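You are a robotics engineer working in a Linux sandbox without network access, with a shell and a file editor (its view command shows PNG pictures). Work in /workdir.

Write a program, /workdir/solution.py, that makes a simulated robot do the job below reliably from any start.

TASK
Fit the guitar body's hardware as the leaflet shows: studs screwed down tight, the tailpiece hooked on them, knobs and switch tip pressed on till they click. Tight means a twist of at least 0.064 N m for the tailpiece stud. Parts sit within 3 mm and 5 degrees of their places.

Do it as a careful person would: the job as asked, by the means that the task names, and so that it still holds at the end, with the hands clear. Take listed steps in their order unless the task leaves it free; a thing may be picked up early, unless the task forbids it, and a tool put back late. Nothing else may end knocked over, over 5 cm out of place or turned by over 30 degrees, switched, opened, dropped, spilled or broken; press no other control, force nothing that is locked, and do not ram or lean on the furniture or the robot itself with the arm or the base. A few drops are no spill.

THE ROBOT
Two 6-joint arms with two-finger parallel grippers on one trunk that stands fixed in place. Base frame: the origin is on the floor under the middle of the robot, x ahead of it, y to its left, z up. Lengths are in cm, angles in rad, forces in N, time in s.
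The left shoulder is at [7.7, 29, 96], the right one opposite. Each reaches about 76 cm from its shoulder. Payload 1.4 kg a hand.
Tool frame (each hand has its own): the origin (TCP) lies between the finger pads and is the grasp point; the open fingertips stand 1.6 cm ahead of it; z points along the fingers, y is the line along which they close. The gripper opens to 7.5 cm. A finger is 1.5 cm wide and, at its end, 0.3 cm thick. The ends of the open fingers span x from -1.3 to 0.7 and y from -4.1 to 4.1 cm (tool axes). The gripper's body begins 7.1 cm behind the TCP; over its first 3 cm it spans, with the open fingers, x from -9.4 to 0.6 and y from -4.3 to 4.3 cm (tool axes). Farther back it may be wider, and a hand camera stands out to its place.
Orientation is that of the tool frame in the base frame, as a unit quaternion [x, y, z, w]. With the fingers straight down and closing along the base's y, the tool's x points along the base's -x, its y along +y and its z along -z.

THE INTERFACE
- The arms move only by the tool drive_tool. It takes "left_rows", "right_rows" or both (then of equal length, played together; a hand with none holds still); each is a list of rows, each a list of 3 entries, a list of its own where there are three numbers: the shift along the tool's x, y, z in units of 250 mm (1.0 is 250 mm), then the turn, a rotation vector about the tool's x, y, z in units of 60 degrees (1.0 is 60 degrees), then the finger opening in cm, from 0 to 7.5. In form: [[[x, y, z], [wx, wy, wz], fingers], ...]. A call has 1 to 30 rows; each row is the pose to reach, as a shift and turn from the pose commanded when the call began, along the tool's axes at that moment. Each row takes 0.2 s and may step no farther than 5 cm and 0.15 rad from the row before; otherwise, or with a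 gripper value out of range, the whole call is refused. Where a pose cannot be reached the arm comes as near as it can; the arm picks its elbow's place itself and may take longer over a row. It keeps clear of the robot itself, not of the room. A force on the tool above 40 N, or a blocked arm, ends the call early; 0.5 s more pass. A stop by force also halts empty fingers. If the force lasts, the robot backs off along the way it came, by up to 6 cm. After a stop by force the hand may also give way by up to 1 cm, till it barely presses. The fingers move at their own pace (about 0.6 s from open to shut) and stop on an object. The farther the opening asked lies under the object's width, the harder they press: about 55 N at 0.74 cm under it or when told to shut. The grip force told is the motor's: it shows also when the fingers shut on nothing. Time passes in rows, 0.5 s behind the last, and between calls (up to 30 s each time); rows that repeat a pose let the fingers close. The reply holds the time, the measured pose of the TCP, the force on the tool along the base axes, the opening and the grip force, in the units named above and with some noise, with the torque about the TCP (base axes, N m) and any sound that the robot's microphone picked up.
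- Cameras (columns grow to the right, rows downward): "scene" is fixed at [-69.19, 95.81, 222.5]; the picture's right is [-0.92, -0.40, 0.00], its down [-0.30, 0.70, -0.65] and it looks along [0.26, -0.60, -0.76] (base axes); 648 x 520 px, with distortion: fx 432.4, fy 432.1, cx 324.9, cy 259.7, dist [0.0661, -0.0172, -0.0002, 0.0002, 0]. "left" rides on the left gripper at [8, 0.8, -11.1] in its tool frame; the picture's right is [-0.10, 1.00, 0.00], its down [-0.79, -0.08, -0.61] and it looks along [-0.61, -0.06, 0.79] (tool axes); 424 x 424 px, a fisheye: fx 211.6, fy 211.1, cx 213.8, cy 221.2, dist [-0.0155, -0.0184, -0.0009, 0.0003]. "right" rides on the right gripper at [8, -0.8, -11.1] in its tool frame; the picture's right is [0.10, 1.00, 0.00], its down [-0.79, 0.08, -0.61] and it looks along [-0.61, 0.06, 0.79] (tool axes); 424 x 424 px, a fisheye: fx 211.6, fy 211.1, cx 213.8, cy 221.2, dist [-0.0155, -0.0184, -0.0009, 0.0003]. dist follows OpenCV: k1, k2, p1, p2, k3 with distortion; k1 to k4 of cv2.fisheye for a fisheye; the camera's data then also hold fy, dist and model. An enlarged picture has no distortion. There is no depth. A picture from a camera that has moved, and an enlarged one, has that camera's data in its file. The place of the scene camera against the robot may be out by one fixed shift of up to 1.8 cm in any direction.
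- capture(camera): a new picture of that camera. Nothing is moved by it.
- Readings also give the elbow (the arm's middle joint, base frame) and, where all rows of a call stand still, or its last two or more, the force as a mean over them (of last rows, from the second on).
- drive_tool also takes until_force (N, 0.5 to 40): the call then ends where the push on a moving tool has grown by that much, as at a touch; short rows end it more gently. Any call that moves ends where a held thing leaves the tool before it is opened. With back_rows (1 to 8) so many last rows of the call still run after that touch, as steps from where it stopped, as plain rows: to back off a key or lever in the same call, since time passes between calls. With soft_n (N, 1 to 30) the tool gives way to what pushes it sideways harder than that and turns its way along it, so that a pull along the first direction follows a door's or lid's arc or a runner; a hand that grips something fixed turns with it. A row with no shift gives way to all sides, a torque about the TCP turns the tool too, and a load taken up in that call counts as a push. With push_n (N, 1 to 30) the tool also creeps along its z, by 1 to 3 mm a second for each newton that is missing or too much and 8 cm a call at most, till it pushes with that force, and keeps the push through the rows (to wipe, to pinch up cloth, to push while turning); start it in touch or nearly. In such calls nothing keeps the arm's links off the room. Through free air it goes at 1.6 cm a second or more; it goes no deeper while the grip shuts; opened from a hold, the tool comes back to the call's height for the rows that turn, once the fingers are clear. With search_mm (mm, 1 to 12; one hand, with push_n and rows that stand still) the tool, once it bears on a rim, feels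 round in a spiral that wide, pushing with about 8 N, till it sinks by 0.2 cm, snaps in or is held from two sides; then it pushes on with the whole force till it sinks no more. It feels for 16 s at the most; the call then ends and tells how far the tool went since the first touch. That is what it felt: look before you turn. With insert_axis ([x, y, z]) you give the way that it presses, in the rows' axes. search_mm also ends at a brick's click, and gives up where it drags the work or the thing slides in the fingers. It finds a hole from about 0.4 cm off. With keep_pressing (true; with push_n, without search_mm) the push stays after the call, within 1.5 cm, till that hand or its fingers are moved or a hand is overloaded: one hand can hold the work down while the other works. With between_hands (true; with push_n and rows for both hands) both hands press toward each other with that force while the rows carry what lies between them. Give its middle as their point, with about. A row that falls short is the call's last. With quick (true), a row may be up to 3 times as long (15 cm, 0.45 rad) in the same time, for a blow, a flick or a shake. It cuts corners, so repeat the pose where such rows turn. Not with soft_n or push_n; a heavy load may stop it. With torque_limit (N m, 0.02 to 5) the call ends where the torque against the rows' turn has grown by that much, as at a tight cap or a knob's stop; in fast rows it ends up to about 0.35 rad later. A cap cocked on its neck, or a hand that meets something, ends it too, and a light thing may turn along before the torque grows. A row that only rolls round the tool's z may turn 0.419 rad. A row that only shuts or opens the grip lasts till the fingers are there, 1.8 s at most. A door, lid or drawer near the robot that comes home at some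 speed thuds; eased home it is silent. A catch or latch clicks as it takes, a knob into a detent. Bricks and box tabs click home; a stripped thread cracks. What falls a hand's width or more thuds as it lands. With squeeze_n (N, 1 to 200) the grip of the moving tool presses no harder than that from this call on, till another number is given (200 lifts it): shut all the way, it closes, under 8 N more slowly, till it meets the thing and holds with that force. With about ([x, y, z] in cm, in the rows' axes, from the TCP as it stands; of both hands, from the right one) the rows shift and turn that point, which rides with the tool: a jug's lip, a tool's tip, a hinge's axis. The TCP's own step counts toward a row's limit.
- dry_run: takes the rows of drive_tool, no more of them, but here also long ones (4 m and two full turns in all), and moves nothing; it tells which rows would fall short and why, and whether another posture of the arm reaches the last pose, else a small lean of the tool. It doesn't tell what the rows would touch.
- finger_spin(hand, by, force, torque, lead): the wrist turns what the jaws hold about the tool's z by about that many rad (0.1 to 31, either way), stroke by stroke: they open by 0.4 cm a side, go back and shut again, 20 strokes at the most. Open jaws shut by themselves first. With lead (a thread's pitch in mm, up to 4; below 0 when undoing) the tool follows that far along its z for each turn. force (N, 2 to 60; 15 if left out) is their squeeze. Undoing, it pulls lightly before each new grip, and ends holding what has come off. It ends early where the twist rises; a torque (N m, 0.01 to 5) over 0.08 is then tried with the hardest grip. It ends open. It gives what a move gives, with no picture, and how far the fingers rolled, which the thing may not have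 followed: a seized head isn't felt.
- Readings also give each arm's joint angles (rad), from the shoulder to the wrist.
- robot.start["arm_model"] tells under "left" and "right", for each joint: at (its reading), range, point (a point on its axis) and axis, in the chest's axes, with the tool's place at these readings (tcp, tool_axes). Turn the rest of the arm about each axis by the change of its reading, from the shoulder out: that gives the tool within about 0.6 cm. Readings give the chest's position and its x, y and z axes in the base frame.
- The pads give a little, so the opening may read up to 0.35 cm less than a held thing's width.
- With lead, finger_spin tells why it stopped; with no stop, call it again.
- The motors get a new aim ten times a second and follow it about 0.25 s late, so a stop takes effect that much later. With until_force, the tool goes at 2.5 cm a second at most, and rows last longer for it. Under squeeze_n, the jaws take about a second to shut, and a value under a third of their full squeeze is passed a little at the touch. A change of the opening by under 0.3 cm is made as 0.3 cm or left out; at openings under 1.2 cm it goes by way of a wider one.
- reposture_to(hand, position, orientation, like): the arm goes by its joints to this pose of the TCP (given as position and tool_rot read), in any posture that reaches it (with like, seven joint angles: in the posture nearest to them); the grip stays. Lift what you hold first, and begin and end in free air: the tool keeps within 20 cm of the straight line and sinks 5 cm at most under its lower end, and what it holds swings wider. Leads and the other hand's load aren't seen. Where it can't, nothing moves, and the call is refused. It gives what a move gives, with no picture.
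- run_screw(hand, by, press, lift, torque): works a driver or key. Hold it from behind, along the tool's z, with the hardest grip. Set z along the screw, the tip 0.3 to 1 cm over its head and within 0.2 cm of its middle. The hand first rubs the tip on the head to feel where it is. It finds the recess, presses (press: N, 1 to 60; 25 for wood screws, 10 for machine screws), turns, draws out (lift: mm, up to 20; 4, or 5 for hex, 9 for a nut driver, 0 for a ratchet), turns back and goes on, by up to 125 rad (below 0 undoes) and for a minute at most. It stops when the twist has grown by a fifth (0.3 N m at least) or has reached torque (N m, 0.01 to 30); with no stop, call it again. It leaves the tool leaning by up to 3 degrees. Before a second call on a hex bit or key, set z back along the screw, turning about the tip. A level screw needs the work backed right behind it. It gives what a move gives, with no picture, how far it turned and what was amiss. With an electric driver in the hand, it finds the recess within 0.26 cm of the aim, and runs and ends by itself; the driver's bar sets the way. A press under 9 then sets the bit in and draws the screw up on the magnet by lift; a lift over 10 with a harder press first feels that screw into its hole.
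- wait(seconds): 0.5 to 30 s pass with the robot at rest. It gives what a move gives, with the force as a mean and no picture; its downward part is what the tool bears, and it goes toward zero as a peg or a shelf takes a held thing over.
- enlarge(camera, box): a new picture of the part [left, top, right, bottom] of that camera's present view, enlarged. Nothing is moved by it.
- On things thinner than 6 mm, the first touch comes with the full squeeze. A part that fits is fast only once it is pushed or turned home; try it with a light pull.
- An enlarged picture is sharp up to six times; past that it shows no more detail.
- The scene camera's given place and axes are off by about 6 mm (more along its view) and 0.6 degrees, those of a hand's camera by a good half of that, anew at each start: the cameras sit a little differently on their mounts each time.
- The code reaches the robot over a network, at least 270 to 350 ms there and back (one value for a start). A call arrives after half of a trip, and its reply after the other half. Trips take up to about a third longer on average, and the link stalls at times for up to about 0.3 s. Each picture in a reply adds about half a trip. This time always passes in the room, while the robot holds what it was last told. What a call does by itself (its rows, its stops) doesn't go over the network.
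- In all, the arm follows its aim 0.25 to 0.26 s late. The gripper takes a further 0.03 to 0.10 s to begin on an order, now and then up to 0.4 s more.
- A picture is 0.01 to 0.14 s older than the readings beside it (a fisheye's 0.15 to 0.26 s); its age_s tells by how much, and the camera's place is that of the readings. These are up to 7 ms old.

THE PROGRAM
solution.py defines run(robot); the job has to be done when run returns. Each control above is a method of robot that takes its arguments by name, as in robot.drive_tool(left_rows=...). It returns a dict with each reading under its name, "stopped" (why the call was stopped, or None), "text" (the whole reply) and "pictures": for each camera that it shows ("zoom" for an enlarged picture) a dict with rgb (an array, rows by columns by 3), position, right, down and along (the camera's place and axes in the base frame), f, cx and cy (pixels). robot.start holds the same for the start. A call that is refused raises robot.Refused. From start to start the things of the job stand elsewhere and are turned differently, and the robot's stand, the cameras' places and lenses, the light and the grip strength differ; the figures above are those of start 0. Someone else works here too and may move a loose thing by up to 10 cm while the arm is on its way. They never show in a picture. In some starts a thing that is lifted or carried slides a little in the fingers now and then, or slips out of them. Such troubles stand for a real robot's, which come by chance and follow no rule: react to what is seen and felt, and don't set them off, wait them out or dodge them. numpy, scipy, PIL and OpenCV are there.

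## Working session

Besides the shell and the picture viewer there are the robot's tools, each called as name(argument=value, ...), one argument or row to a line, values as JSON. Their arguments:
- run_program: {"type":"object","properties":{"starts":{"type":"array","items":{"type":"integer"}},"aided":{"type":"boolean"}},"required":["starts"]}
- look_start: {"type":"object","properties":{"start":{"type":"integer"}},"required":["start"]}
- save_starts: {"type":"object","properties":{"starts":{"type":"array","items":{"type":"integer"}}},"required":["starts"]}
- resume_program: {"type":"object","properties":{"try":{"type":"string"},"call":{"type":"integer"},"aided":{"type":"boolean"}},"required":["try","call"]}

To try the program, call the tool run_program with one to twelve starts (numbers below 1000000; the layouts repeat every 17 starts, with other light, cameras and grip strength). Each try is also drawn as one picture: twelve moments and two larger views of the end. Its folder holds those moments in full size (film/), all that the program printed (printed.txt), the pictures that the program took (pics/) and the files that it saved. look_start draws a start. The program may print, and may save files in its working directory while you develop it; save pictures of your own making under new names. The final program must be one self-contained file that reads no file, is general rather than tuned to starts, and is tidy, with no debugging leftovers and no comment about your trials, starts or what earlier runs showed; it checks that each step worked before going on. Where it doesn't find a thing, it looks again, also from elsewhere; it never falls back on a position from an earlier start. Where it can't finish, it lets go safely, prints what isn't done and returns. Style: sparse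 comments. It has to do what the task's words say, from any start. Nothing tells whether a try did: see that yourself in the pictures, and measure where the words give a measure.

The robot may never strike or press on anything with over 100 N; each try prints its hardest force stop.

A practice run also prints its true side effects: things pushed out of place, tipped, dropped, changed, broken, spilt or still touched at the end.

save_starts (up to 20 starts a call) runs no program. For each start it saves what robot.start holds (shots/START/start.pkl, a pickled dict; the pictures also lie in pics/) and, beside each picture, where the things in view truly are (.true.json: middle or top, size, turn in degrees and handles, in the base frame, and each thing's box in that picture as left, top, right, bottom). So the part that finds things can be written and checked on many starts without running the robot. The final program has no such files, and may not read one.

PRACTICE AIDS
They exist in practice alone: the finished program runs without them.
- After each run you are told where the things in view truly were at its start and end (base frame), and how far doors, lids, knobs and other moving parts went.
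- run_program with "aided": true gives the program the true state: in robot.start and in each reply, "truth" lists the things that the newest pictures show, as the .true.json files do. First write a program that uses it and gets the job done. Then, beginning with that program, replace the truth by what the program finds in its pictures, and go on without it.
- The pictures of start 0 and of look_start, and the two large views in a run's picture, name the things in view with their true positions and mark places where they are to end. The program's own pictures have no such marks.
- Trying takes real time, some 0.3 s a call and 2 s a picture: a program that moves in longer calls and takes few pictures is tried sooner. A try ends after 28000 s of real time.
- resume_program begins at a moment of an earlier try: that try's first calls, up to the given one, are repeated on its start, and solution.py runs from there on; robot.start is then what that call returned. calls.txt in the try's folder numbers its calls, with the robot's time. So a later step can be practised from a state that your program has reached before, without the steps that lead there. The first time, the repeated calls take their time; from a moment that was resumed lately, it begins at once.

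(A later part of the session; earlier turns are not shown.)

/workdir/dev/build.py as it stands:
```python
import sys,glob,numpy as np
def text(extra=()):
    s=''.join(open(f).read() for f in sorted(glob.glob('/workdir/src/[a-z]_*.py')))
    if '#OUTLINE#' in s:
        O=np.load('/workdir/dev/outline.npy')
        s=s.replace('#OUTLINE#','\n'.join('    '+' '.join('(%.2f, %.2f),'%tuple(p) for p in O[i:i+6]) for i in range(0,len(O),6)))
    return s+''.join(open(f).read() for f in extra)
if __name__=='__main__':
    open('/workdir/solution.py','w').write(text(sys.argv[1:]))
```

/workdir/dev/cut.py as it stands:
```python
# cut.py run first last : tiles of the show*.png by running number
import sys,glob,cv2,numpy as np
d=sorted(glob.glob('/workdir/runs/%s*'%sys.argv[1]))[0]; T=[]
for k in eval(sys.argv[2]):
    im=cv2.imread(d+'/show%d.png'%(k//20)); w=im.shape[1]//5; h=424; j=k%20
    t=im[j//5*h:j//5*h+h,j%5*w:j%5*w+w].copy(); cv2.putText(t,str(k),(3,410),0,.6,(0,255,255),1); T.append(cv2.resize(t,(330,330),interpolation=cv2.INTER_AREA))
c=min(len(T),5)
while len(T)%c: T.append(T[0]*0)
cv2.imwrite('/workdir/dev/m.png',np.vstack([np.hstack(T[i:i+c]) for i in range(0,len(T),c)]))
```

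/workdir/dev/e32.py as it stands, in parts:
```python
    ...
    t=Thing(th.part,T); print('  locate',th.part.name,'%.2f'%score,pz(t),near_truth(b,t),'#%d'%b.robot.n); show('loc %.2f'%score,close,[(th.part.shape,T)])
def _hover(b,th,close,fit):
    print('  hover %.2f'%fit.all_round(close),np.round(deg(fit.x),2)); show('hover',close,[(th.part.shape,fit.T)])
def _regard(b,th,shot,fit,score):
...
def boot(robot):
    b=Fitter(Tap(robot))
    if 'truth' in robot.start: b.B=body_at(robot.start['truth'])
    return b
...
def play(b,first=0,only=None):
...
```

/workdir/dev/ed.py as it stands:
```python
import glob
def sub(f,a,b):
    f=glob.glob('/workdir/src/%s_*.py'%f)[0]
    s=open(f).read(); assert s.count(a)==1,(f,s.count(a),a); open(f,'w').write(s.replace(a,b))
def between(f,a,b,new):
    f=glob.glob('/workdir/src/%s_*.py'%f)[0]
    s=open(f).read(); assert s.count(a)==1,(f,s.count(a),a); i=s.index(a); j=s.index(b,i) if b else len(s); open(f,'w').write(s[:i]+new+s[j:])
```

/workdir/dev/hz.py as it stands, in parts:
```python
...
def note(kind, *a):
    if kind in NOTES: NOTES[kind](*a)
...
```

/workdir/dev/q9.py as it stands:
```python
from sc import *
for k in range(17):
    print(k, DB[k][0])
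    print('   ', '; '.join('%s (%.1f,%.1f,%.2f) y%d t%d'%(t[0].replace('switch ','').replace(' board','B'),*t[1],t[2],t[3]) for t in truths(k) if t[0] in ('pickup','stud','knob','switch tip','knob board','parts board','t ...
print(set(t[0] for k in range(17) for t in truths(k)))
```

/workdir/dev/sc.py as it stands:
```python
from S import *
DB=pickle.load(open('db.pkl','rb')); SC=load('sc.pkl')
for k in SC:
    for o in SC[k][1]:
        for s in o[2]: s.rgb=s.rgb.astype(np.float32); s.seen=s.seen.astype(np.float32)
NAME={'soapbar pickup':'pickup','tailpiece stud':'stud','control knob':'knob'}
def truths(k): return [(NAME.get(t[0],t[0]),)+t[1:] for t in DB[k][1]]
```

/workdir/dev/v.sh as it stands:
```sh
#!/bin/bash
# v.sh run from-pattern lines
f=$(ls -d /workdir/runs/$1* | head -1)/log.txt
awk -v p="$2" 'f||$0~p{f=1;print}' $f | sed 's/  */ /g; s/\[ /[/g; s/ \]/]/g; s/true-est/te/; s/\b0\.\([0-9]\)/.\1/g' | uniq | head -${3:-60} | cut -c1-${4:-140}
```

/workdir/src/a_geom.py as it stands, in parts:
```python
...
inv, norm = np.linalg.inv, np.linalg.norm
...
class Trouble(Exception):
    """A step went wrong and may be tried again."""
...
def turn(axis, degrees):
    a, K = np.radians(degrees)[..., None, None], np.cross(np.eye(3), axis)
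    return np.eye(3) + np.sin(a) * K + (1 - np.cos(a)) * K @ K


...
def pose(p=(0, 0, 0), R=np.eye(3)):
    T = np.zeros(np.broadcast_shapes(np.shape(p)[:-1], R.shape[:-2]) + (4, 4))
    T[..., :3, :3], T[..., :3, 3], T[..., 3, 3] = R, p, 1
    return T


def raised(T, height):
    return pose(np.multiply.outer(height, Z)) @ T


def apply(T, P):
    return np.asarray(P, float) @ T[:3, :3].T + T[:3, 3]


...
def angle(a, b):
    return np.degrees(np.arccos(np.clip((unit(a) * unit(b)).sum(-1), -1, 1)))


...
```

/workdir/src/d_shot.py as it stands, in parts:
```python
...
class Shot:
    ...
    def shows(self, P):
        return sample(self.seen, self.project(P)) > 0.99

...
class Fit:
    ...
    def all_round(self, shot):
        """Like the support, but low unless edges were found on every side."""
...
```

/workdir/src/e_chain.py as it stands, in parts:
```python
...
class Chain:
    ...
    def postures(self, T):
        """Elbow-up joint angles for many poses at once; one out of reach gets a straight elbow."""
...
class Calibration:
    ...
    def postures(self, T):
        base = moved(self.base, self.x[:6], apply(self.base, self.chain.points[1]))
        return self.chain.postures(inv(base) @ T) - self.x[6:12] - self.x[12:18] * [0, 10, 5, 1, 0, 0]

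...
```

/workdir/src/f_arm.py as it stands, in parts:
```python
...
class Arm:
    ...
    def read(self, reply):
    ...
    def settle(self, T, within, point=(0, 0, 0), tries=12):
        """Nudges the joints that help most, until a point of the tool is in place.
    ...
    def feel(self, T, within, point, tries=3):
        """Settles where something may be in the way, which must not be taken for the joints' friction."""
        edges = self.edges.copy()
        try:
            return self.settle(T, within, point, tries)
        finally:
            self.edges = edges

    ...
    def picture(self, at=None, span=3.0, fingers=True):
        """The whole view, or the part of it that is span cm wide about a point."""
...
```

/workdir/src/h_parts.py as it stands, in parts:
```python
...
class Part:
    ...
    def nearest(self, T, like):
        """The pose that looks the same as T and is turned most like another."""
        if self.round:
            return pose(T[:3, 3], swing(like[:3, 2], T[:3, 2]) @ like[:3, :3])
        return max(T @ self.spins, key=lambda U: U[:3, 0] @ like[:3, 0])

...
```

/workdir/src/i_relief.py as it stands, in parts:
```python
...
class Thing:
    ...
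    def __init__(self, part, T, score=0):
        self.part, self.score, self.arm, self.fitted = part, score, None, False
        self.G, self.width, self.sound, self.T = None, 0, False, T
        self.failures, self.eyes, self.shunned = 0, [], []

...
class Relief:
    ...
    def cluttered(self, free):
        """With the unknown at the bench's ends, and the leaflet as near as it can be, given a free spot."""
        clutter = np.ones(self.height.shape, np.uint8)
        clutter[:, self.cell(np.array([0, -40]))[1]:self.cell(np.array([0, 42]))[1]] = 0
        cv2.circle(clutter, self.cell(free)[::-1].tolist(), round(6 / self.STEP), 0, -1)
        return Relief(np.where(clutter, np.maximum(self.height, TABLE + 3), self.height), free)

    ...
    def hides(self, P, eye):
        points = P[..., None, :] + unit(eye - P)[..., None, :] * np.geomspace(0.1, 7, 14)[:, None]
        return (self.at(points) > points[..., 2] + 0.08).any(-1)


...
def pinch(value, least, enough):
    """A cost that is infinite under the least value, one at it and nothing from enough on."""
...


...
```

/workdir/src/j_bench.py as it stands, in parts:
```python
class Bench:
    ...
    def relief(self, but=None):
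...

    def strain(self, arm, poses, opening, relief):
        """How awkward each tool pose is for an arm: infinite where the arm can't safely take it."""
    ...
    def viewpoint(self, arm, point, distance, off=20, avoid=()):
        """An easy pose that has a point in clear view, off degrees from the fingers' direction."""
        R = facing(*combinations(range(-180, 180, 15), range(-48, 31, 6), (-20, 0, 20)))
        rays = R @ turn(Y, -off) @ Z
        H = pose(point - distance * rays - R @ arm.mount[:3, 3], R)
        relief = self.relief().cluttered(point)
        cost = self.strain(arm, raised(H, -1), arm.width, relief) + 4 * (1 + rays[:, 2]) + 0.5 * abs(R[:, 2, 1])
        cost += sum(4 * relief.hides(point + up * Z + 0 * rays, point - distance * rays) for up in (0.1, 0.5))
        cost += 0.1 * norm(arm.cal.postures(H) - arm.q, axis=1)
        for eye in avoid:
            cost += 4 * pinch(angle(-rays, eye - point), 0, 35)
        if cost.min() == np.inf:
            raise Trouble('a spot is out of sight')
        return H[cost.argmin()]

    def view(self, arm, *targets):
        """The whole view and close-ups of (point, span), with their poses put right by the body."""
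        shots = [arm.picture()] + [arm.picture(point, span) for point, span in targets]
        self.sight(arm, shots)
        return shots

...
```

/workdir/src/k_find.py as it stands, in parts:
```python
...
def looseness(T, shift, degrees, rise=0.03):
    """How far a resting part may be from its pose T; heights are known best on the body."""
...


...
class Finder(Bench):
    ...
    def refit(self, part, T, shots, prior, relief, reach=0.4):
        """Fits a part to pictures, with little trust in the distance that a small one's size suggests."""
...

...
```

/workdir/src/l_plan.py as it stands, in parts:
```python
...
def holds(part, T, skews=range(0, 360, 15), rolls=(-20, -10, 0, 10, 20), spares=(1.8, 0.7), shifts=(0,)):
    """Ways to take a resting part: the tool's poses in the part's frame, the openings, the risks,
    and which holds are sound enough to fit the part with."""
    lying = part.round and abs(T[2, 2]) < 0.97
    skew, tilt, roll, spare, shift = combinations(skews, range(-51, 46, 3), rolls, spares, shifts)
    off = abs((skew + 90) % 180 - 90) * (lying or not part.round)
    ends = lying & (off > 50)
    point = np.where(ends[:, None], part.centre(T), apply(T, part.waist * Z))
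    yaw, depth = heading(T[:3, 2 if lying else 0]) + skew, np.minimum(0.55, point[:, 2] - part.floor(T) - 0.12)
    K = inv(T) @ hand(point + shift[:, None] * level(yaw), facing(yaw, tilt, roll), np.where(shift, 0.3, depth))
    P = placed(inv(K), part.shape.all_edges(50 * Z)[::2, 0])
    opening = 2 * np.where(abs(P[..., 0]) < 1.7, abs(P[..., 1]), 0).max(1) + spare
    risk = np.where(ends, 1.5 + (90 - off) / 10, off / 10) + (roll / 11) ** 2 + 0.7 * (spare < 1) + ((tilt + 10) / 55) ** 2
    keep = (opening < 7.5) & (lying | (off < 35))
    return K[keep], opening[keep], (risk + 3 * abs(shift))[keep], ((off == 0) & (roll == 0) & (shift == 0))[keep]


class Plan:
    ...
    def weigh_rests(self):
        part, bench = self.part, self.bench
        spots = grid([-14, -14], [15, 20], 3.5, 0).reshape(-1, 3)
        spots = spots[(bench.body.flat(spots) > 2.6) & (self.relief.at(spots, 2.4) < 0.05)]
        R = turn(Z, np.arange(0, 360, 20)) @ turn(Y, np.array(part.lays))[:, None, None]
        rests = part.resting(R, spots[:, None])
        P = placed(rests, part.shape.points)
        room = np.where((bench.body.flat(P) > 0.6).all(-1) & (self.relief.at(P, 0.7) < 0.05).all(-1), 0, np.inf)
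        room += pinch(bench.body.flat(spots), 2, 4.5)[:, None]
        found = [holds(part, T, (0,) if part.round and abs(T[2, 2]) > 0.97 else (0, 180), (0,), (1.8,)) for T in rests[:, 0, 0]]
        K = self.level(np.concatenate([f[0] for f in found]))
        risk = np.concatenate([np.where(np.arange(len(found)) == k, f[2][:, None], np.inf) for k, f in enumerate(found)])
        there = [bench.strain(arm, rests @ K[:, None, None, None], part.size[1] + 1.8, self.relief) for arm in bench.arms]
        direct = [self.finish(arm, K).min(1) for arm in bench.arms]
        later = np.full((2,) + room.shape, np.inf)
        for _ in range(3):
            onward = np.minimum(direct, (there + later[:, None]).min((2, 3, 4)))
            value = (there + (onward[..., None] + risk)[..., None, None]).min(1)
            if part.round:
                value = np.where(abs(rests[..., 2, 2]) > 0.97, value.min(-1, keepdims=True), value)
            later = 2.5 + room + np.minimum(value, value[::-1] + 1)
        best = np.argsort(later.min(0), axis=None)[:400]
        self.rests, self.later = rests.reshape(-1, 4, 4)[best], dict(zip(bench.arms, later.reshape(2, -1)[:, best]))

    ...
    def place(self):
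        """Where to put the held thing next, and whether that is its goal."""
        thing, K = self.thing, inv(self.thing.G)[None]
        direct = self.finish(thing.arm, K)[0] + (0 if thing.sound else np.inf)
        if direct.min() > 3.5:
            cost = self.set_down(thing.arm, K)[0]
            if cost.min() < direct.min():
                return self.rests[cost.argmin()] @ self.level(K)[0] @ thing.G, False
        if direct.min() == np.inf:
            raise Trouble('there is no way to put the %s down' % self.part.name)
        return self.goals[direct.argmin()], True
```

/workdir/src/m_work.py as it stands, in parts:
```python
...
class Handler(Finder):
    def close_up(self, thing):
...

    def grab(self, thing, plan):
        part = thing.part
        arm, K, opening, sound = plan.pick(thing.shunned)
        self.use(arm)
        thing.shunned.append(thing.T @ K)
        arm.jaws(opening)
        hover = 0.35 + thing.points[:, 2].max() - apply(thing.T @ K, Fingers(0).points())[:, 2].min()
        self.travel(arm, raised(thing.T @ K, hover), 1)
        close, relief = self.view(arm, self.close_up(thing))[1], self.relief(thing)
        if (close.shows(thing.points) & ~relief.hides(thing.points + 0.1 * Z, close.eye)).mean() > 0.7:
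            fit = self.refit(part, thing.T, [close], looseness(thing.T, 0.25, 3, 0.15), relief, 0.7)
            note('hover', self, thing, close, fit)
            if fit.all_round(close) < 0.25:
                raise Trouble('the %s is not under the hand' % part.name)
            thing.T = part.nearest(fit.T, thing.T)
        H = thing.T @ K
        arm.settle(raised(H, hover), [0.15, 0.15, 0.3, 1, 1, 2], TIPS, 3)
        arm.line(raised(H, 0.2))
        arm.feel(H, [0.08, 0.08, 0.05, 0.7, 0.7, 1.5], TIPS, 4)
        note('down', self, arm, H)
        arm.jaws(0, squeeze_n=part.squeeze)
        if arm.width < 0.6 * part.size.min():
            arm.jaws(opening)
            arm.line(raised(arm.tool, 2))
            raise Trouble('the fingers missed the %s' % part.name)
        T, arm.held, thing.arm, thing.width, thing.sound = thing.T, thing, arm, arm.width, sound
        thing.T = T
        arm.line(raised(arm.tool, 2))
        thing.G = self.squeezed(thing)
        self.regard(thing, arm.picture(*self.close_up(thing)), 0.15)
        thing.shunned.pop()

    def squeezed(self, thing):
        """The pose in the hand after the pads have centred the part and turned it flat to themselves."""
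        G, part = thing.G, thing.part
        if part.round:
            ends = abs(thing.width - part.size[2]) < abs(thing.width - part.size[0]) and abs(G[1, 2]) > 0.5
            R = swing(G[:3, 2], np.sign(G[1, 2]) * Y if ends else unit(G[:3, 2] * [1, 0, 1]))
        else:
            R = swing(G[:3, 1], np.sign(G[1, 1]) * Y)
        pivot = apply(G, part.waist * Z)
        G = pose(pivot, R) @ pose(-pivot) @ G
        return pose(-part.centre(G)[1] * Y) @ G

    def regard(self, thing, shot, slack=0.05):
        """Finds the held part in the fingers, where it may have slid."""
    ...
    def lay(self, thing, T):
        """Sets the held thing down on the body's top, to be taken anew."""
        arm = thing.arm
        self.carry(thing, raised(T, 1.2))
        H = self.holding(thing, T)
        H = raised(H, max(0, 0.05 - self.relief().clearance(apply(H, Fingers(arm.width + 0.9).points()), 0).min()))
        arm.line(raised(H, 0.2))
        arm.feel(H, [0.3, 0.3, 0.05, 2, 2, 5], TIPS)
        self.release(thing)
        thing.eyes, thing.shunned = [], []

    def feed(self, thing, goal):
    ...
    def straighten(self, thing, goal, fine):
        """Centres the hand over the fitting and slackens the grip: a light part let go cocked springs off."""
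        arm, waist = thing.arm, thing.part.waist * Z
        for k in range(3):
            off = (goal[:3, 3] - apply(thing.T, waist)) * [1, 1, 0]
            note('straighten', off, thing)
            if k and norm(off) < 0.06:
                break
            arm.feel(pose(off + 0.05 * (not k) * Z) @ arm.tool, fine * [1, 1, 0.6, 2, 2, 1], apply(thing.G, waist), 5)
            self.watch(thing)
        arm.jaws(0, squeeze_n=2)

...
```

```bash
cd /workdir/dev; cat > p41.py <<'E'
from ed import *
sub('m',"""            ends = abs(thing.width - part.size[2]) < abs(thing.width - part.size[0]) and abs(G[1, 2]) > 0.5
""","""            wide = abs(thing.width - part.size[2]) < abs(thing.width - part.size[0])
            ends = abs(G[1, 2]) > (0.5 if wide else 0.85)
""")
sub('m',"""        self.regard(thing, arm.picture(*self.close_up(thing)), 0.15)
        thing.shunned.pop()
""","""        thing.taken = thing.shunned.pop()
        self.regard(thing, arm.picture(*self.close_up(thing)), 0.15)
""")
sub('m',"""        thing.eyes, thing.shunned = [], []
""","""        thing.eyes = []
""")
sub('i',"""        self.G, self.width, self.sound, self.T = None, 0, False, T
""","""        self.G, self.taken, self.width, self.sound, self.T = None, None, 0, False, T
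""")
sub('l',"""            raise Trouble('there is no way to put the %s down' % self.part.name)
""","""            thing.shunned.append(thing.taken)
            return thing.taken @ thing.G, False
""")
sub('l',"""    keep = (opening < 7.5) & (lying | (off < 35))
""","""    keep = (opening < 7.5) & (lying | (off < 35)) & ~(ends & (abs(shift) > 0.4))
""")
between('m',"""        if (close.shows(thing.points) & ~relief.hides(thing.points + 0.1 * Z, close.eye)).mean() > 0.7:""","""        H = thing.T @ K
        arm.settle(raised(H, hover)""","""        fit = self.refit(part, thing.T, [close], looseness(thing.T, 0.25, 3, 0.15), relief, 0.7)
        shown = (close.shows(thing.points) & ~relief.hides(thing.points + 0.15 * Z, close.eye)).mean()
        note('hover', self, thing, close, fit, shown)
        if fit.all_round(close) > (0.25 if shown > 0.9 else 0.35):
            thing.T = part.nearest(fit.T, thing.T)
        elif shown > 0.9:
            raise Trouble('the %s is not under the hand' % part.name)
""")
sub('m',"""        for k in range(3):
            off = (goal[:3, 3] - apply(thing.T, waist)) * [1, 1, 0]
            note('straighten', off, thing)
            if k and norm(off) < 0.06:
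                break
            arm.feel(pose(off + 0.05 * (not k) * Z) @ arm.tool, fine * [1, 1, 0.6, 2, 2, 1], apply(thing.G, waist), 5)
""","""        for _ in range(3):
            off = (goal[:3, 3] - apply(thing.T, waist)) * [1, 1, 0]
            note('straighten', off, thing)
            if norm(off) < 0.12:
                break
            arm.feel(pose(0.8 * off) @ arm.tool, fine * [1, 1, 0.6, 2, 2, 1], apply(thing.G, waist), 5)
""")
between('j',"""        rays = R @ turn(Y, -off) @ Z""","""    def view(self""","""        rays, relief = R @ turn(Y, -off) @ Z, self.relief().cluttered(point)
        for back in np.array([1, 1.35, 1.8]) * distance:
            H = pose(point - back * rays - R @ arm.mount[:3, 3], R)
            cost = self.strain(arm, raised(H, -1), arm.width, relief) + 4 * (1 + rays[:, 2]) + 0.5 * abs(R[:, 2, 1])
            cost += sum(4 * relief.hides(point + up * Z + 0 * rays, point - back * rays) for up in (0.1, 0.5))
            cost += 0.1 * norm(arm.cal.postures(H) - arm.q, axis=1)
            for eye in avoid:
                cost += 4 * pinch(angle(-rays, eye - point), 0, 35)
            if cost.min() < np.inf:
                return H[cost.argmin()]
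        raise Trouble('a spot is out of sight')

""")
E
python3 p41.py
python3 - <<'E'
s=open('e32.py').read()
s=s.replace("def _hover(b,th,close,fit):\n    print('  hover %.2f'%fit.all_round(close),","def _hover(b,th,close,fit,shown):\n    print('  hover %.2f shown %.2f'%(fit.all_round(close),shown),")
open('e32.py','w').write(s)
E
python3 q9.py; ./v.sh 040_start11 "survey" 30
```

```text
0 [49.5   3.05 78.4 ]
    pickup (9.4,-30.6,-3.30) y-95 t0; pickup (11.9,-36.4,-3.30) y89 t0; tailpiece (9.1,27.4,-1.40) y-89 t0; bridge (9.1,32.8,-1.50) y-89 t0; stud (-15.0,26.3,-3.80) y113 t90; knob (-4.1,-29.2,-2.60) y41 t0; knob (-10.0,-35.6,-2.60) y-110 t0; knobB (-10.1,-29.4,-3.60) y-99 t0; partsB (2.6,30.2,-3.30) y-89 t0; stud (-2.1,21.1,-3.80) y54 t90; knob (24.7,-27.2,-3.60) y-144 t0; tip (-8.8,-29.6,-3.00) y64 t85
1 [34.5  -1.95 78.4 ]
    pickup (28.6,-22.7,-3.30) y21 t0; pickup (16.2,-25.2,-3.30) y137 t0; tailpiece (7.0,26.1,-1.40) y-90 t0; bridge (7.0,31.4,-1.50) y-90 t0; stud (-7.7,36.4,-3.80) y-17 t90; knob (-14.4,-27.8,-2.60) y-39 t0; knob (-4.5,-34.2,-3.00) y64 t40; knob (6.6,-26.7,-3.60) y-173 t0; partsB (0.5,28.9,-3.30) y-90 t0; knobB (-11.1,-27.4,-3.60) y-89 t0; stud (20.3,20.2,-3.80) y78 t90; tip (5.9,-20.9,-4.00) y96 t85
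2 [39.5  -1.95 78.4 ]
    pickup (5.2,-26.8,-3.30) y-94 t0; pickup (8.5,-33.2,-3.30) y-94 t0; tailpiece (7.0,26.1,-1.40) y-90 t0; bridge (7.0,31.4,-1.50) y-90 t0; stud (-16.7,24.1,-3.80) y99 t90; stud (23.6,35.4,-3.80) y63 t90; knob (-17.9,-35.1,-3.60) y-108 t0; knob (-18.0,-26.2,-3.60) y9 t0; knob (-2.2,-43.8,-3.60) y35 t0; knobB (-8.0,-29.6,-3.60) y-90 t0; partsB (0.5,28.9,-3.30) y-90 t0; tip (16.8,-23.9,-4.00) y-161 t85
3 [34.5   3.05 78.4 ]
    pickup (4.0,-24.6,-3.30) y-47 t0; pickup (5.7,-32.4,-3.30) y94 t0; tailpiece (3.9,25.6,-1.40) y-87 t0; bridge (3.6,30.8,-1.50) y-87 t0; stud (15.4,25.4,-3.80) y-12 t90; knob (15.1,-39.4,-3.60) y-123 t0; knob (15.7,-32.5,-3.60) y76 t0; knob (17.2,-22.2,-3.60) y104 t0; tip (2.1,-37.2,-4.00) y-30 t85; partsB (-2.8,27.9,-3.30) y-87 t0; knobB (-8.0,-29.6,-3.60) y-90 t0; stud (17.9,13.2,-3.80) y-98 t90
4 [39.5  13.05 78.4 ]
    pickup (9.5,-25.2,-3.30) y-64 t0; pickup (4.3,-36.7,-3.30) y-70 t0; tailpiece (4.1,27.7,-1.40) y-89 t0; bridge (4.1,33.0,-1.50) y-89 t0; knob (13.8,-39.2,-3.60) y36 t0; knob (1.3,-26.0,-3.60) y20 t0; knob (-11.5,-33.8,-2.60) y164 t0; tip (-9.6,-22.0,-4.00) y-101 t85; knobB (-10.4,-31.7,-3.60) y-104 t0; partsB (-2.4,30.4,-3.30) y-89 t0; stud (21.3,24.2,-3.80) y-43 t90; stud (8.2,21.2,-3.80) y124 t90
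5 [39.5   8.05 78.4 ]
    pickup (8.1,-33.2,-3.30) y29 t0; pickup (17.9,-36.4,-3.30) y-42 t0; tailpiece (7.7,24.9,-1.40) y-90 t0; bridge (7.7,30.2,-1.50) y-90 t0; stud (-10.1,37.5,-3.80) y0 t90; knob (-12.7,-36.5,-3.10) y-173 t33; knob (3.6,-23.2,-3.60) y59 t0; knob (-4.4,-41.8,-3.60) y88 t0; tip (-11.5,-41.8,-4.00) y-87 t85; knobB (-9.1,-28.9,-3.60) y-84 t0; partsB (1.2,27.7,-3.30) y-90 t0; stud (21.7,20.4,-3.80) y-89 t90
6 [44.5  13.05 78.4 ]
    pickup (16.1,-23.8,-3.30) y-96 t0; pickup (4.2,-26.1,-3.30) y44 t0; tailpiece (9.3,26.3,-1.40) y-90 t0; bridge (9.3,31.7,-1.50) y-90 t0; stud (-15.7,31.7,-3.80) y27 t90; knob (12.6,-34.0,-3.60) y-115 t0; knob (-18.2,-26.4,-3.60) y-99 t0; knob (-13.7,-40.7,-3.60) y-28 t0; partsB (2.8,29.2,-3.30) y-90 t0; knobB (-8.0,-29.6,-3.60) y-90 t0; stud (18.2,14.4,-3.80) y57 t90; tip (-2.3,-46.0,-4.00) y-1 t85
7 [49.5   3.05 78.4 ]
    pickup (4.2,-23.2,-3.30) y-81 t0; pickup (14.5,-28.8,-3.30) y-36 t0; tailpiece (7.0,26.1,-1.40) y-90 t0; bridge (7.0,31.4,-1.50) y-90 t0; stud (-18.0,32.6,-3.80) y-41 t90; stud (-17.0,23.3,-3.80) y38 t90; knob (-7.4,-39.8,-2.60) y175 t0; knob (-16.9,-29.6,-2.60) y-108 t0; knob (8.1,-38.4,-3.60) y18 t0; tip (-14.1,-19.9,-3.80) y-149 t82; knobB (-12.1,-33.2,-3.60) y-99 t0; partsB (0.5,28.9,-3.30) y-90 t0
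8 [34.5  -6.95 78.4 ]
    pickup (11.4,-23.1,-3.30) y-84 t0; pickup (15.5,-34.5,-3.30) y-29 t0; tailpiece (10.6,24.9,-1.40) y-90 t0; bridge (10.6,30.2,-1.50) y-90 t0; stud (-13.4,27.1,-3.80) y104 t90; stud (11.9,37.1,-3.80) y26 t90; knob (-4.4,-34.8,-2.60) y125 t0; knob (-8.9,-40.8,-3.60) y162 t0; knob (2.0,-32.9,-3.60) y-110 t0; tip (-11.6,-38.0,-4.00) y82 t85; knobB (-10.8,-30.7,-3.60) y-83 t0; partsB (4.1,27.8,-3.30) y-90 t0
9 [49.5   8.05 78.4 ]
    pickup (24.2,-26.2,-3.30) y108 t0; pickup (4.2,-27.7,-3.30) y35 t0; tailpiece (7.0,26.1,-1.40) y-90 t0; bridge (7.0,31.4,-1.50) y-90 t0; stud (17.3,28.7,-3.80) y111 t90; stud (-17.9,26.1,-3.80) y-104 t90; knob (-6.6,-26.4,-2.60) y88 t0; knob (18.7,-34.0,-3.60) y-36 t0; knob (-10.5,-28.4,-2.60) y28 t0; knobB (-10.7,-29.6,-3.60) y-62 t0; partsB (0.5,28.9,-3.30) y-90 t0; tip (1.8,-38.5,-4.00) y127 t85
10 [39.5  13.05 78.4 ]
    pickup (10.6,-25.1,-3.30) y-92 t0; pickup (-8.4,-40.7,-3.30) y-101 t0; tailpiece (6.8,24.6,-1.40) y-90 t0; bridge (6.8,29.8,-1.50) y-90 t0; stud (-16.9,27.1,-3.80) y81 t90; stud (19.7,24.3,-3.80) y-149 t90; knob (18.8,-31.1,-3.60) y60 t0; knob (12.6,-32.9,-3.60) y102 t0; knob (-3.5,-30.4,-2.60) y-18 t0; tip (-16.4,-31.2,-4.00) y131 t85; partsB (0.3,27.4,-3.30) y-90 t0; knobB (-2.3,-29.1,-3.60) y-86 t0
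11 [34.5   8.05 78.4 ]
    pickup (21.0,-25.8,-3.30) y6 t0; pickup (3.2,-32.2,-3.30) y-178 t0; tailpiece (7.0,26.1,-1.40) y-90 t0; bridge (7.0,31.4,-1.50) y-90 t0; stud (16.2,26.7,-3.80) y44 t90; stud (-16.7,23.1,-3.80) y106 t90; knob (-10.1,-22.4,-2.60) y-116 t0; knob (15.3,-24.1,-3.60) y-32 t0; knob (10.6,-35.2,-3.60) y-1 t0; tip (-10.0,-36.8,-4.00) y-142 t85; knobB (-8.1,-27.2,-3.60) y-91 t0; partsB (0.5,28.9,-3.30) y-90 t0
12 [49.5   3.05 78.4 ]
    pickup (16.0,-28.6,-3.30) y90 t0; pickup (5.3,-33.1,-3.30) y-91 t0; tailpiece (7.0,26.1,-1.40) y-90 t0; bridge (7.0,31.4,-1.50) y-90 t0; stud (-16.1,27.2,-3.80) y-94 t90; knob (2.6,-26.9,-3.60) y74 t0; knob (-17.6,-28.4,-3.20) y104 t91; knob (-11.0,-37.3,-3.60) y-47 t0; knobB (-10.0,-27.7,-3.60) y-86 t0; partsB (0.5,28.9,-3.30) y-90 t0; stud (-0.1,37.6,-3.80) y-159 t90; tip (24.6,-35.5,-4.00) y43 t85
13 [34.5  13.05 78.4 ]
    pickup (18.1,-10.5,-3.30) y179 t0; pickup (13.1,-27.6,-3.30) y106 t0; tailpiece (6.2,25.2,-1.40) y-88 t0; bridge (6.0,30.4,-1.50) y-88 t0; stud (-13.2,37.3,-3.80) y-8 t90; knob (1.2,-36.8,-2.60) y49 t0; knob (-15.6,-31.9,-3.60) y164 t180; knob (17.7,-38.4,-3.60) y-4 t0; tip (-10.1,-39.8,-4.00) y-166 t85; knobB (-5.0,-31.4,-3.60) y-82 t0; partsB (-0.4,27.7,-3.30) y-88 t0; stud (18.1,19.9,-3.80) y51 t90
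14 [44.5  -1.95 78.4 ]
    pickup (9.5,-38.8,-3.30) y111 t0; pickup (8.2,-29.9,-3.30) y-56 t0; tailpiece (7.0,26.1,-1.40) y-90 t0; bridge (7.0,31.4,-1.50) y-90 t0; stud (-18.1,34.0,-3.80) y119 t90; stud (-1.0,21.4,-3.80) y142 t90; knob (-12.0,-40.4,-3.60) y25 t0; knob (-9.3,-29.2,-2.60) y-93 t0; knob (17.8,-27.2,-3.60) y-158 t0; tip (-16.5,-31.4,-4.00) y-116 t85; knobB (-6.3,-28.2,-3.60) y-79 t0; partsB (0.5,28.9,-3.30) y-90 t0
15 [44.5  13.05 78.4 ]
    pickup (9.2,-25.1,-3.30) y-55 t0; pickup (21.5,-26.5,-3.30) y-34 t0; tailpiece (7.0,26.1,-1.40) y-90 t0; bridge (7.0,31.4,-1.50) y-90 t0; stud (-17.5,26.8,-3.80) y-24 t90; stud (-3.6,21.2,-3.80) y144 t90; knob (-3.1,-24.1,-2.60) y-73 t0; knob (-1.3,-40.4,-3.60) y136 t0; knob (1.4,-34.0,-3.60) y-176 t0; knobB (-8.0,-29.6,-3.60) y-90 t0; partsB (0.5,28.9,-3.30) y-90 t0; tip (8.4,-35.5,-4.00) y149 t85
16 [39.5   3.05 78.4 ]
    pickup (8.8,-27.9,-3.30) y-83 t0; pickup (11.1,-36.4,-3.30) y39 t0; tailpiece (6.3,24.9,-1.40) y-89 t0; bridge (6.1,30.3,-1.50) y-89 t0; stud (6.6,37.5,-3.80) y38 t90; stud (-18.5,15.4,-3.80) y176 t90; knob (19.4,-26.9,-3.60) y-48 t0; knob (-8.0,-26.8,-3.00) y-41 t34; knob (1.4,-38.2,-3.60) y59 t0; knobB (-10.4,-33.6,-3.60) y-119 t0; partsB (-0.3,27.6,-3.30) y-89 t0; tip (3.3,-25.9,-4.00) y102 t85
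{'pedalboard', 'stud', 'orange patch plug', 'leaflet', 'knob', 'bass ukulele neck', 'pickup', 'machine head', 'bridge', 'parts board', 'guitar body', 'switch tip', 'purple power plug', 'knob board', 'tailpiece'}
survey [('stud', .63), ('parts board', .7), ('tailpiece', .54), ('bridge', .79), ('stud', .68), ('knob board', .88), ('knob', .63), ('switch
checkpoint s0 call 70 t 132.2
== seat 2 stud real 135
Trying again: a spot is out of sight
 sight l .00 n=0 [0. 0. 0. 0. 0. 0.]
 locate stud .64 [16.26 27.1 -3.72] ax h-135 t90.0 te [-.06 -.35 -.08] y44 t90 #75
 pick l 7.7 y44 t-12 r0 o2.0 s
 hover .63 [.02 -.22 -0. -.16 .22 -.74]
 down [.39 .04 .29 .08 -1.02 -.04]
 regard .61 w1.18 [-.05 -0. -.04 .06 -.52 .29] te [-.09 -.18 -.13] y-47 t90 #88
 regard .59 w1.18 [0. .01 0. -.08 .13 -.31] te [-.03 -.07 -.01] y-170 t90 #91
 locate stud .64 [-3.67 14.21 .64] ax h102 t90.2 te [-.03 -.06 -.04] y-167 t90 #100
 pick l 1.5 y-77 t-51 r0 o3.1 s
 sight l .48 n=339 [-.03 .07 -.03 -.25 -.15 -.02]
 hover .74 [-.02 -.03 0. 2.47 .49 -1.67]
 down [.02 .02 .03 .23 .09 -.04]
 regard .72 w1.18 [-.04 .01 .02 -.04 1.55 -.04] te [-.02 -.02 -.03] y-167 t89 #111
 regard .50 w1.18 [.02 .03 .02 -.02 .09 -.02] te [-.05 -.18 -.11] y-106 t4 #114
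 regard .54 w1.18 [-0. 0. 0. -.01 .1 -.01] te [0. -.21 -.03] y-106 t3 #121
 feed .02 [.04 .01 .21 .36 -.16 -0.] z .03 [-2. 2. 1.] #128
 feed -.08 [.04 .01 .21 .36 -.16 -0.] z .03 [-2. 2. 1.] #128
 feed -.18 [.03 .01 .05 .37 -.13 -0.] z -.13 [-4. 4. 2.] #129
 feed -3.00 [.06 -.02 .13 .46 -.15 -0.] z -.05 [1. -2. 2.] #131
 regard .55 w1.18 [-0. -0. -0. -.02 -.07 -.01] te [-.03 -.08 -.09] y-107 t0 #133
 inspect .80 [-.01 -.02 .9 .63 -.19 0.] te [0. -.05 -.19] y-107 t0 #138 t246
checkpoint s3 call 138 t 246.9
== seat 3 stud real 231
Trying again: a spot is out of sight
HOPELESS too many troubles
undone ['stud', 'switch tip'] real 236
```

```bash
cd /workdir/dev; cat > e33.py <<'E'
@guarded
def run(robot):
    play(boot(robot))
E
cd ..; python3 dev/build.py dev/hz.py dev/e32.py dev/e33.py; python3 -c "import ast;ast.parse(open('solution.py').read())"
```

```text
(no output)
```

run_program(
  starts=[28],
  aided=true,
)

```text
start 28: the program ran to its end; ended at 982 s after 513 calls; force stops 0; side effects: none; picture: runs/041_start28/film.png
truly, at the start (base frame, cm): soapbar pickup middle [55.5, -17.7, 75.1], turned 6.0 degrees; soapbar pickup middle [37.7, -24.2, 75.1], turned -178.0 degrees; tailpiece middle [41.5, 34.1, 77.0], turned -90.0 degrees; bridge middle [41.5, 39.5, 76.9], turned -90.0 degrees; tailpiece stud middle [50.7, 34.8, 74.6], turned 44.0 degrees; tailpiece stud middle [17.8, 31.2, 74.6], turned 106.0 degrees; control knob middle [24.4, -14.3, 75.8], turned -116.0 degrees; control knob middle [49.8, -16.0, 74.8], turned -32.0 degrees; control knob middle [45.1, -27.1, 74.8], turned -1.0 degrees; switch tip middle [24.5, -28.7, 74.4], turned -142.0 degrees; knob board middle [26.4, -19.2, 74.8], turned -91.0 degrees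; guitar body middle [34.5, 8.0, 77.3], turned -90.0 degrees; parts board middle [35.0, 37.0, 75.1], turned -90.0 degrees; leaflet middle [68.0, 10.1, 87.3], turned -95.0 degrees
truly, at the end (base frame, cm): soapbar pickup middle [34.5, 7.6, 78.3], turned -89.0 degrees; soapbar pickup middle [34.5, -1.1, 78.3], turned 90.0 degrees; tailpiece middle [41.5, 34.1, 77.0], turned -90.0 degrees; bridge middle [41.5, 39.5, 76.9], turned -90.0 degrees; tailpiece stud middle [38.6, 16.8, 78.6], turned -128.0 degrees; control knob middle [24.4, -14.3, 75.8], turned -116.0 degrees; control knob middle [49.8, -16.0, 74.8], turned -32.0 degrees; control knob middle [45.1, -27.1, 74.8], turned -1.0 degrees; switch tip middle [24.5, -28.7, 74.4], turned -142.0 degrees; bass ukulele neck middle [24.0, -59.5, 75.4], turned -90.0 degrees; purple power plug middle [33.5, 58.5, 74.6], turned -90.0 degrees; purple power lead middle [23.7, 62.5, 74.3]; parts board middle [35.0, 37.0, 75.1], turned -90.0 degrees; purple power plug middle [33.5, 66.5, 74.6], turned -90.0 degrees; orange patch plug middle [33.6, 73.5, 74.7], turned -90.0 degrees; knob board middle [26.4, -19.2, 74.8], turned -91.0 degrees
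Trying again: the stud is gone
HOPELESS no stud is to be seen
undone ['stud', 'tailpiece', 'bridge', 'knob', 'knob', 'knob', 'switch tip'] real 866
```

```bash
cd /workdir/dev; ./v.sh 041 "" 150 170
```

```text
 sight l .61 n=550 [-1.45 -.71 -.35 1.27 -3.96 -1.23]
 fingers l .78 [.11 .02 -.11 .01 -.07 -.01]
 lead stud .60 [-16.9 23.3 -3.8]
 lead tailpiece .56 [6.9 26.3 -1.3]
 lead bridge .77 [6.9 31.7 -1.5]
 lead bridge .73 [6.9 31.7 -1.4]
 lead stud .38 [8.5 31.1 -2.3]
 lead stud .64 [16.2 27. -3.8]
 sight r .72 n=474 [1.46 .87 -.07 -1.14 3.06 1.81]
 sight r .65 n=423 [-1.08 -.26 .29 .52 .11 -.11]
 fingers r .81 [-.7 -.14 .26 -.03 -.29 .02]
 sight r .69 n=309 [.21 .34 -.03 .01 .26 -.04]
 sight r .77 n=267 [-.21 -.33 .18 -.42 .35 -.04]
 lead knob .53 [-10.1 -22.4 -2.6]
 lead switch tip .60 [-10. -36.8 -4.]
 lead pickup .67 [3.3 -32.3 -3.4]
 lead knob .72 [15.5 -24. -3.6]
 lead knob .76 [10.7 -35.2 -3.6]
 lead pickup .72 [21.1 -25.7 -3.2]
survey [('parts board', .81), ('stud', .6), ('tailpiece', .56), ('bridge', .77), ('stud', .64), ('knob board', .83), ('knob', .53), ('switch tip', .6), ('pickup', .67), (
checkpoint s0 call 64 t 121.0
== seat 0 pickup real 99
 locate pickup .87 [3.23 -32.21 -3.32] ax h91 t1.3 te [-.03 -.04 .02] y-178 t0 #67
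 pick r 1.6 y91 t-3 r0 o5.4 s
 hover .72 shown 1.00 [.06 .07 .08 -1.16 -1.02 .07]
 down [.02 .03 .03 .39 -.22 -.03]
 regard .75 w3.47 [-.03 .01 -.01 -.54 .19 .22] te [.02 -.11 -.02] y-178 t0 #80
 regard .75 w3.47 [0. .01 -.05 -.18 -.59 -.2] te [-.04 -.07 .01] y90 t0 #83
 regard .81 w3.47 [.01 0. -.01 -.03 .06 0.] te [-.05 -.06 -.01] y90 t0 #90
 feed -.10 [.01 .02 .98 -.16 .06 .04] z -.07 [-0. -1. 0.] #99
 feed -.34 [.09 .04 .79 -.17 -.01 -.09] z -.26 [-1. -2. -0.] #102
 feed -.58 [-.03 -.03 .39 -.46 .42 -.1] z -.66 [-3. -3. -1.] #105
 feed -.81 [.05 -.03 .29 -.42 .35 -.03] z -.76 [-2. -2. -1.] #108
 feed -1.05 [-.04 .03 -0. -.44 .6 .03] z -1.05 [-3. -2. -0.] #109
 feed -3.00 [-0. .08 -.11 -.36 .3 .13] z -1.16 [1. 1. -1.] #111
 regard .83 w3.47 [-.03 -0. .01 .06 -.78 -.1] te [-.04 -.07 .04] y90 t0 #113
 inspect .87 [.03 .04 .05 .12 -.25 .03] te [-.03 -.06 -.07] y90 t0 #117 t204
checkpoint s1 call 117 t 204.5
== seat 1 pickup real 173
 locate pickup .66 [21.05 -25.71 -3.19] ax h95 t0.5 te [-.05 -.04 -.11] y6 t0 #120
 pick r 1.9 y95 t-29 r0 o5.4 s
 hover .44 shown 1.00 [.04 -.05 0. -.44 -1.23 .05]
 down [-.05 .01 -.03 .05 -.04 -.1]
 regard .51 w3.45 [-.17 -.02 .06 .04 -1.22 .7] te [-.03 -.14 -.12] y5 t1 #132
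 regard .54 w3.45 [.01 -0. -.01 -.27 -.11 .24] te [-.03 .03 -.01] y-89 t1 #136
 regard .53 w3.45 [.01 -0. -.01 .07 .01 -.04] te [-.03 -.02 .01] y-89 t1 #143
 feed -.10 [.12 .12 1.09 .07 -.26 -.07] z .04 [-0. -0. 3.] #154
 feed -.34 [.11 .1 1.06 -.04 -.22 .13] z .01 [-0. -0. 4.] #157
 feed -3.00 [.21 .11 1.12 .09 -.32 .04] z .07 [-2. -2. -0.] #159
 feed -6.00 [.21 .14 1.11 .15 -.31 -.05] z .06 [-2. -4. -1.] #161
 regard .56 w3.45 [0. .01 -.01 -.03 -.06 -.01] te [.02 -.06 -.06] y-89 t0 #163
 regard .55 w3.45 [.01 -0. -.01 -0. -.02 -.01] te [-.03 .05 -.08] y-89 t1 #168
 feed -.10 [.12 -.01 1.07 .15 .67 -.06] z .02 [-4. -3. 2.] #179
 feed -.34 [.11 -0. 1.04 .08 .72 -.04] z -.01 [-5. -8. 2.] #182
 feed -3.00 [-.12 -.04 .66 .17 .8 .04] z -.39 [-2. -3. -1.] #184
 feed -6.00 [-.07 -.08 .01 .16 .83 -.03] z -1.04 [-2. -4. 1.] #186
 regard .81 w3.45 [.02 .04 -.02 -.39 .26 -.55] te [.03 -.01 -.01] y-89 t1 #188
 inspect .90 [-0. -0. .07 -.15 -.32 .69] te [.01 -.05 -.08] y-89 t0 #192 t322
checkpoint s2 call 192 t 322.7
== seat 2 stud real 278
 locate stud .00 [0. 0. 1.11] ax h0 t0.0 te [-19.5 16.55 -4.81] y12 t90 #196
Trying again: the stud is gone
 locate stud .70 [16.26 26.8 -3.73] ax h-135 t90.4 te [-.06 -.05 -.07] y44 t90 #200
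 pick l 6.2 y44 t-18 r0 o2.0 s
 hover .60 shown 1.00 [-.03 .09 .03 -.49 .52 -.72]
 down [0. .01 -.02 .06 -.4 -.41]
 regard .76 w1.20 [-.02 .01 -.02 -.22 -.18 -.67] te [-.05 -.17 -.15] y-52 t90 #215
 regard .58 w1.20 [-0. -.01 0. .17 .13 .53] te [-.05 -.06 -.02] y-178 t90 #218
 locate stud .37 [-4. 14.44 1.11] ax h-32 t178.2 te [.2 -.59 -.41] y-170 t90 #225
 pick l 6.2 y-82 t-51 r0 o3.1 s
 hover .25 shown 1.00 [-.02 -.09 .11 .64 -.02 .1]
 down [.01 .02 .01 -.05 -.18 -.07]
 regard .20 w1.17 [-.07 -.03 0. .04 2.78 -.07] te [.09 -.6 -.63] y-172 t90 #236
 regard .31 w1.17 [-.67 -.02 .06 1.32 8.88 -1.7] te [.08 -.29 -1.07] y-172 t90 #236
 regard .17 w1.17 [-.02 -.01 -.04 -2.17 -1.15 2.63] te [-.02 .45 -.56] y-124 t0 #239
 regard .31 w1.17 [-.36 -.06 1.42 -1.37 60.35 .46] te [.06 .31 -.22] y-124 t0 #239
 locate stud .70 [10.75 7.83 1.11] ax h80 t0.5 te [.05 -.08 -.01] y-125 t0 #248
 pick l .0 y-117 t-3 r0 o3.1 s
 hover .70 shown 1.00 [.02 -.06 .04 .57 -.52 -.54]
 down [.09 -.05 .07 .1 -.08 -.15]
 regard .75 w1.20 [-.03 -0. -.03 -.09 .39 .01] te [.02 -.01 -.14] y-126 t0 #262
 regard .74 w1.20 [-0. 0. -0. -.17 -.08 .01] te [.02 -.06 .02] y-128 t1 #265
 regard .76 w1.20 [-.01 -.02 -0. .48 -.17 -.02] te [.03 -.03 .03] y-129 t0 #270
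 feed .02 [-.03 .01 .2 .56 .52 0.] z .02 [-2. 2. 0.] #281
 feed -.08 [-.03 .01 .2 .56 .52 0.] z .02 [-2. 2. 0.] #281
 feed -.18 [-.02 -.01 -.01 .67 .72 -0.] z -.19 [-2. 2. 0.] #282
 feed -3.00 [.02 .05 .02 .44 .46 0.] z -.16 [-0. 0. 0.] #284
 regard .75 w1.20 [-.01 .01 -.01 -.15 -.17 0.] te [.03 -.04 -.01] y-128 t0 #286
 inspect .75 [0. .03 .72 -.13 -.05 .04] te [-.01 -.11 -.01] y-128 t0 #293 t511
18/.13 18/.05 16/.09 13/.10 16/.10 18/.06 15/.06 18/.10 15/.06 20/.07 18/.10 #341 stopped in row 12 (left hand): the held thing left the tool; the commanded pose is now t
0/-.07 #345 stopped in row 11 (left hand): the held thing left the tool; the commanded pose is now the measured one
0/-.07 inspect .70 [.01 -.05 .01 -2.49 -.77 -.01] te [-.01 -.07 0.] y-128 t0 #350 t664
checkpoint s3 call 350 t 664.9
== seat 3 stud real 542
 lead stud .36 [9.6 32.4 -2.1]
 lead stud .45 [10.4 31.4 -2.2]
 lead switch tip .38 [9.3 30. -2.3]
 lead stud .38 [4.8 32.2 -2.2]
 lead switch tip .39 [14. 23.6 -3.9]
 lead switch tip .37 [8.9 -17.6 -3.9]
 lead stud .45 [4.8 32.3 -2.2]
 lead knob .34 [-11.6 -50.1 -3.2]
 lead knob .36 [-11.6 -46.9 -3.2]
HOPELESS no stud is to be seen
undone ['stud', 'tailpiece', 'bridge', 'knob', 'knob', 'knob', 'switch tip'] real 866
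```

```bash
cd /workdir/dev; python3 cut.py 041 "[14,15,16,17,18,19,20,21,22,23,24,25,26,27,28]"; ls ../runs/041*/ ../runs/041*/film; grep -n "#34[15]" ../runs/041*/log.txt
```

```text
../runs/041_start28/:
calls.txt
film
film.png
log.pkl
log.txt
pics
printed.txt
s0.ck
s1.ck
s2.ck
s3.ck
show0.png
show1.png
solution.py
views.pkl

../runs/041_start28/film:
00_0s.png
01_39s.png
02_78s.png
03_121s.png
04_173s.png
05_241s.png
06_300s.png
07_421s.png
08_581s.png
09_722s.png
10_847s.png
11_982s.png
90:18/0.13 18/0.05 16/0.09 13/0.10 16/0.10 18/0.06 15/0.06 18/0.10 15/0.06 20/0.07 18/0.10    #341 stopped in row 12 (left hand): the held thing left the tool; the commanded pose is now the measured one
91:0/-0.07    #345 stopped in row 11 (left hand): the held thing left the tool; the commanded pose is now the measured one
```

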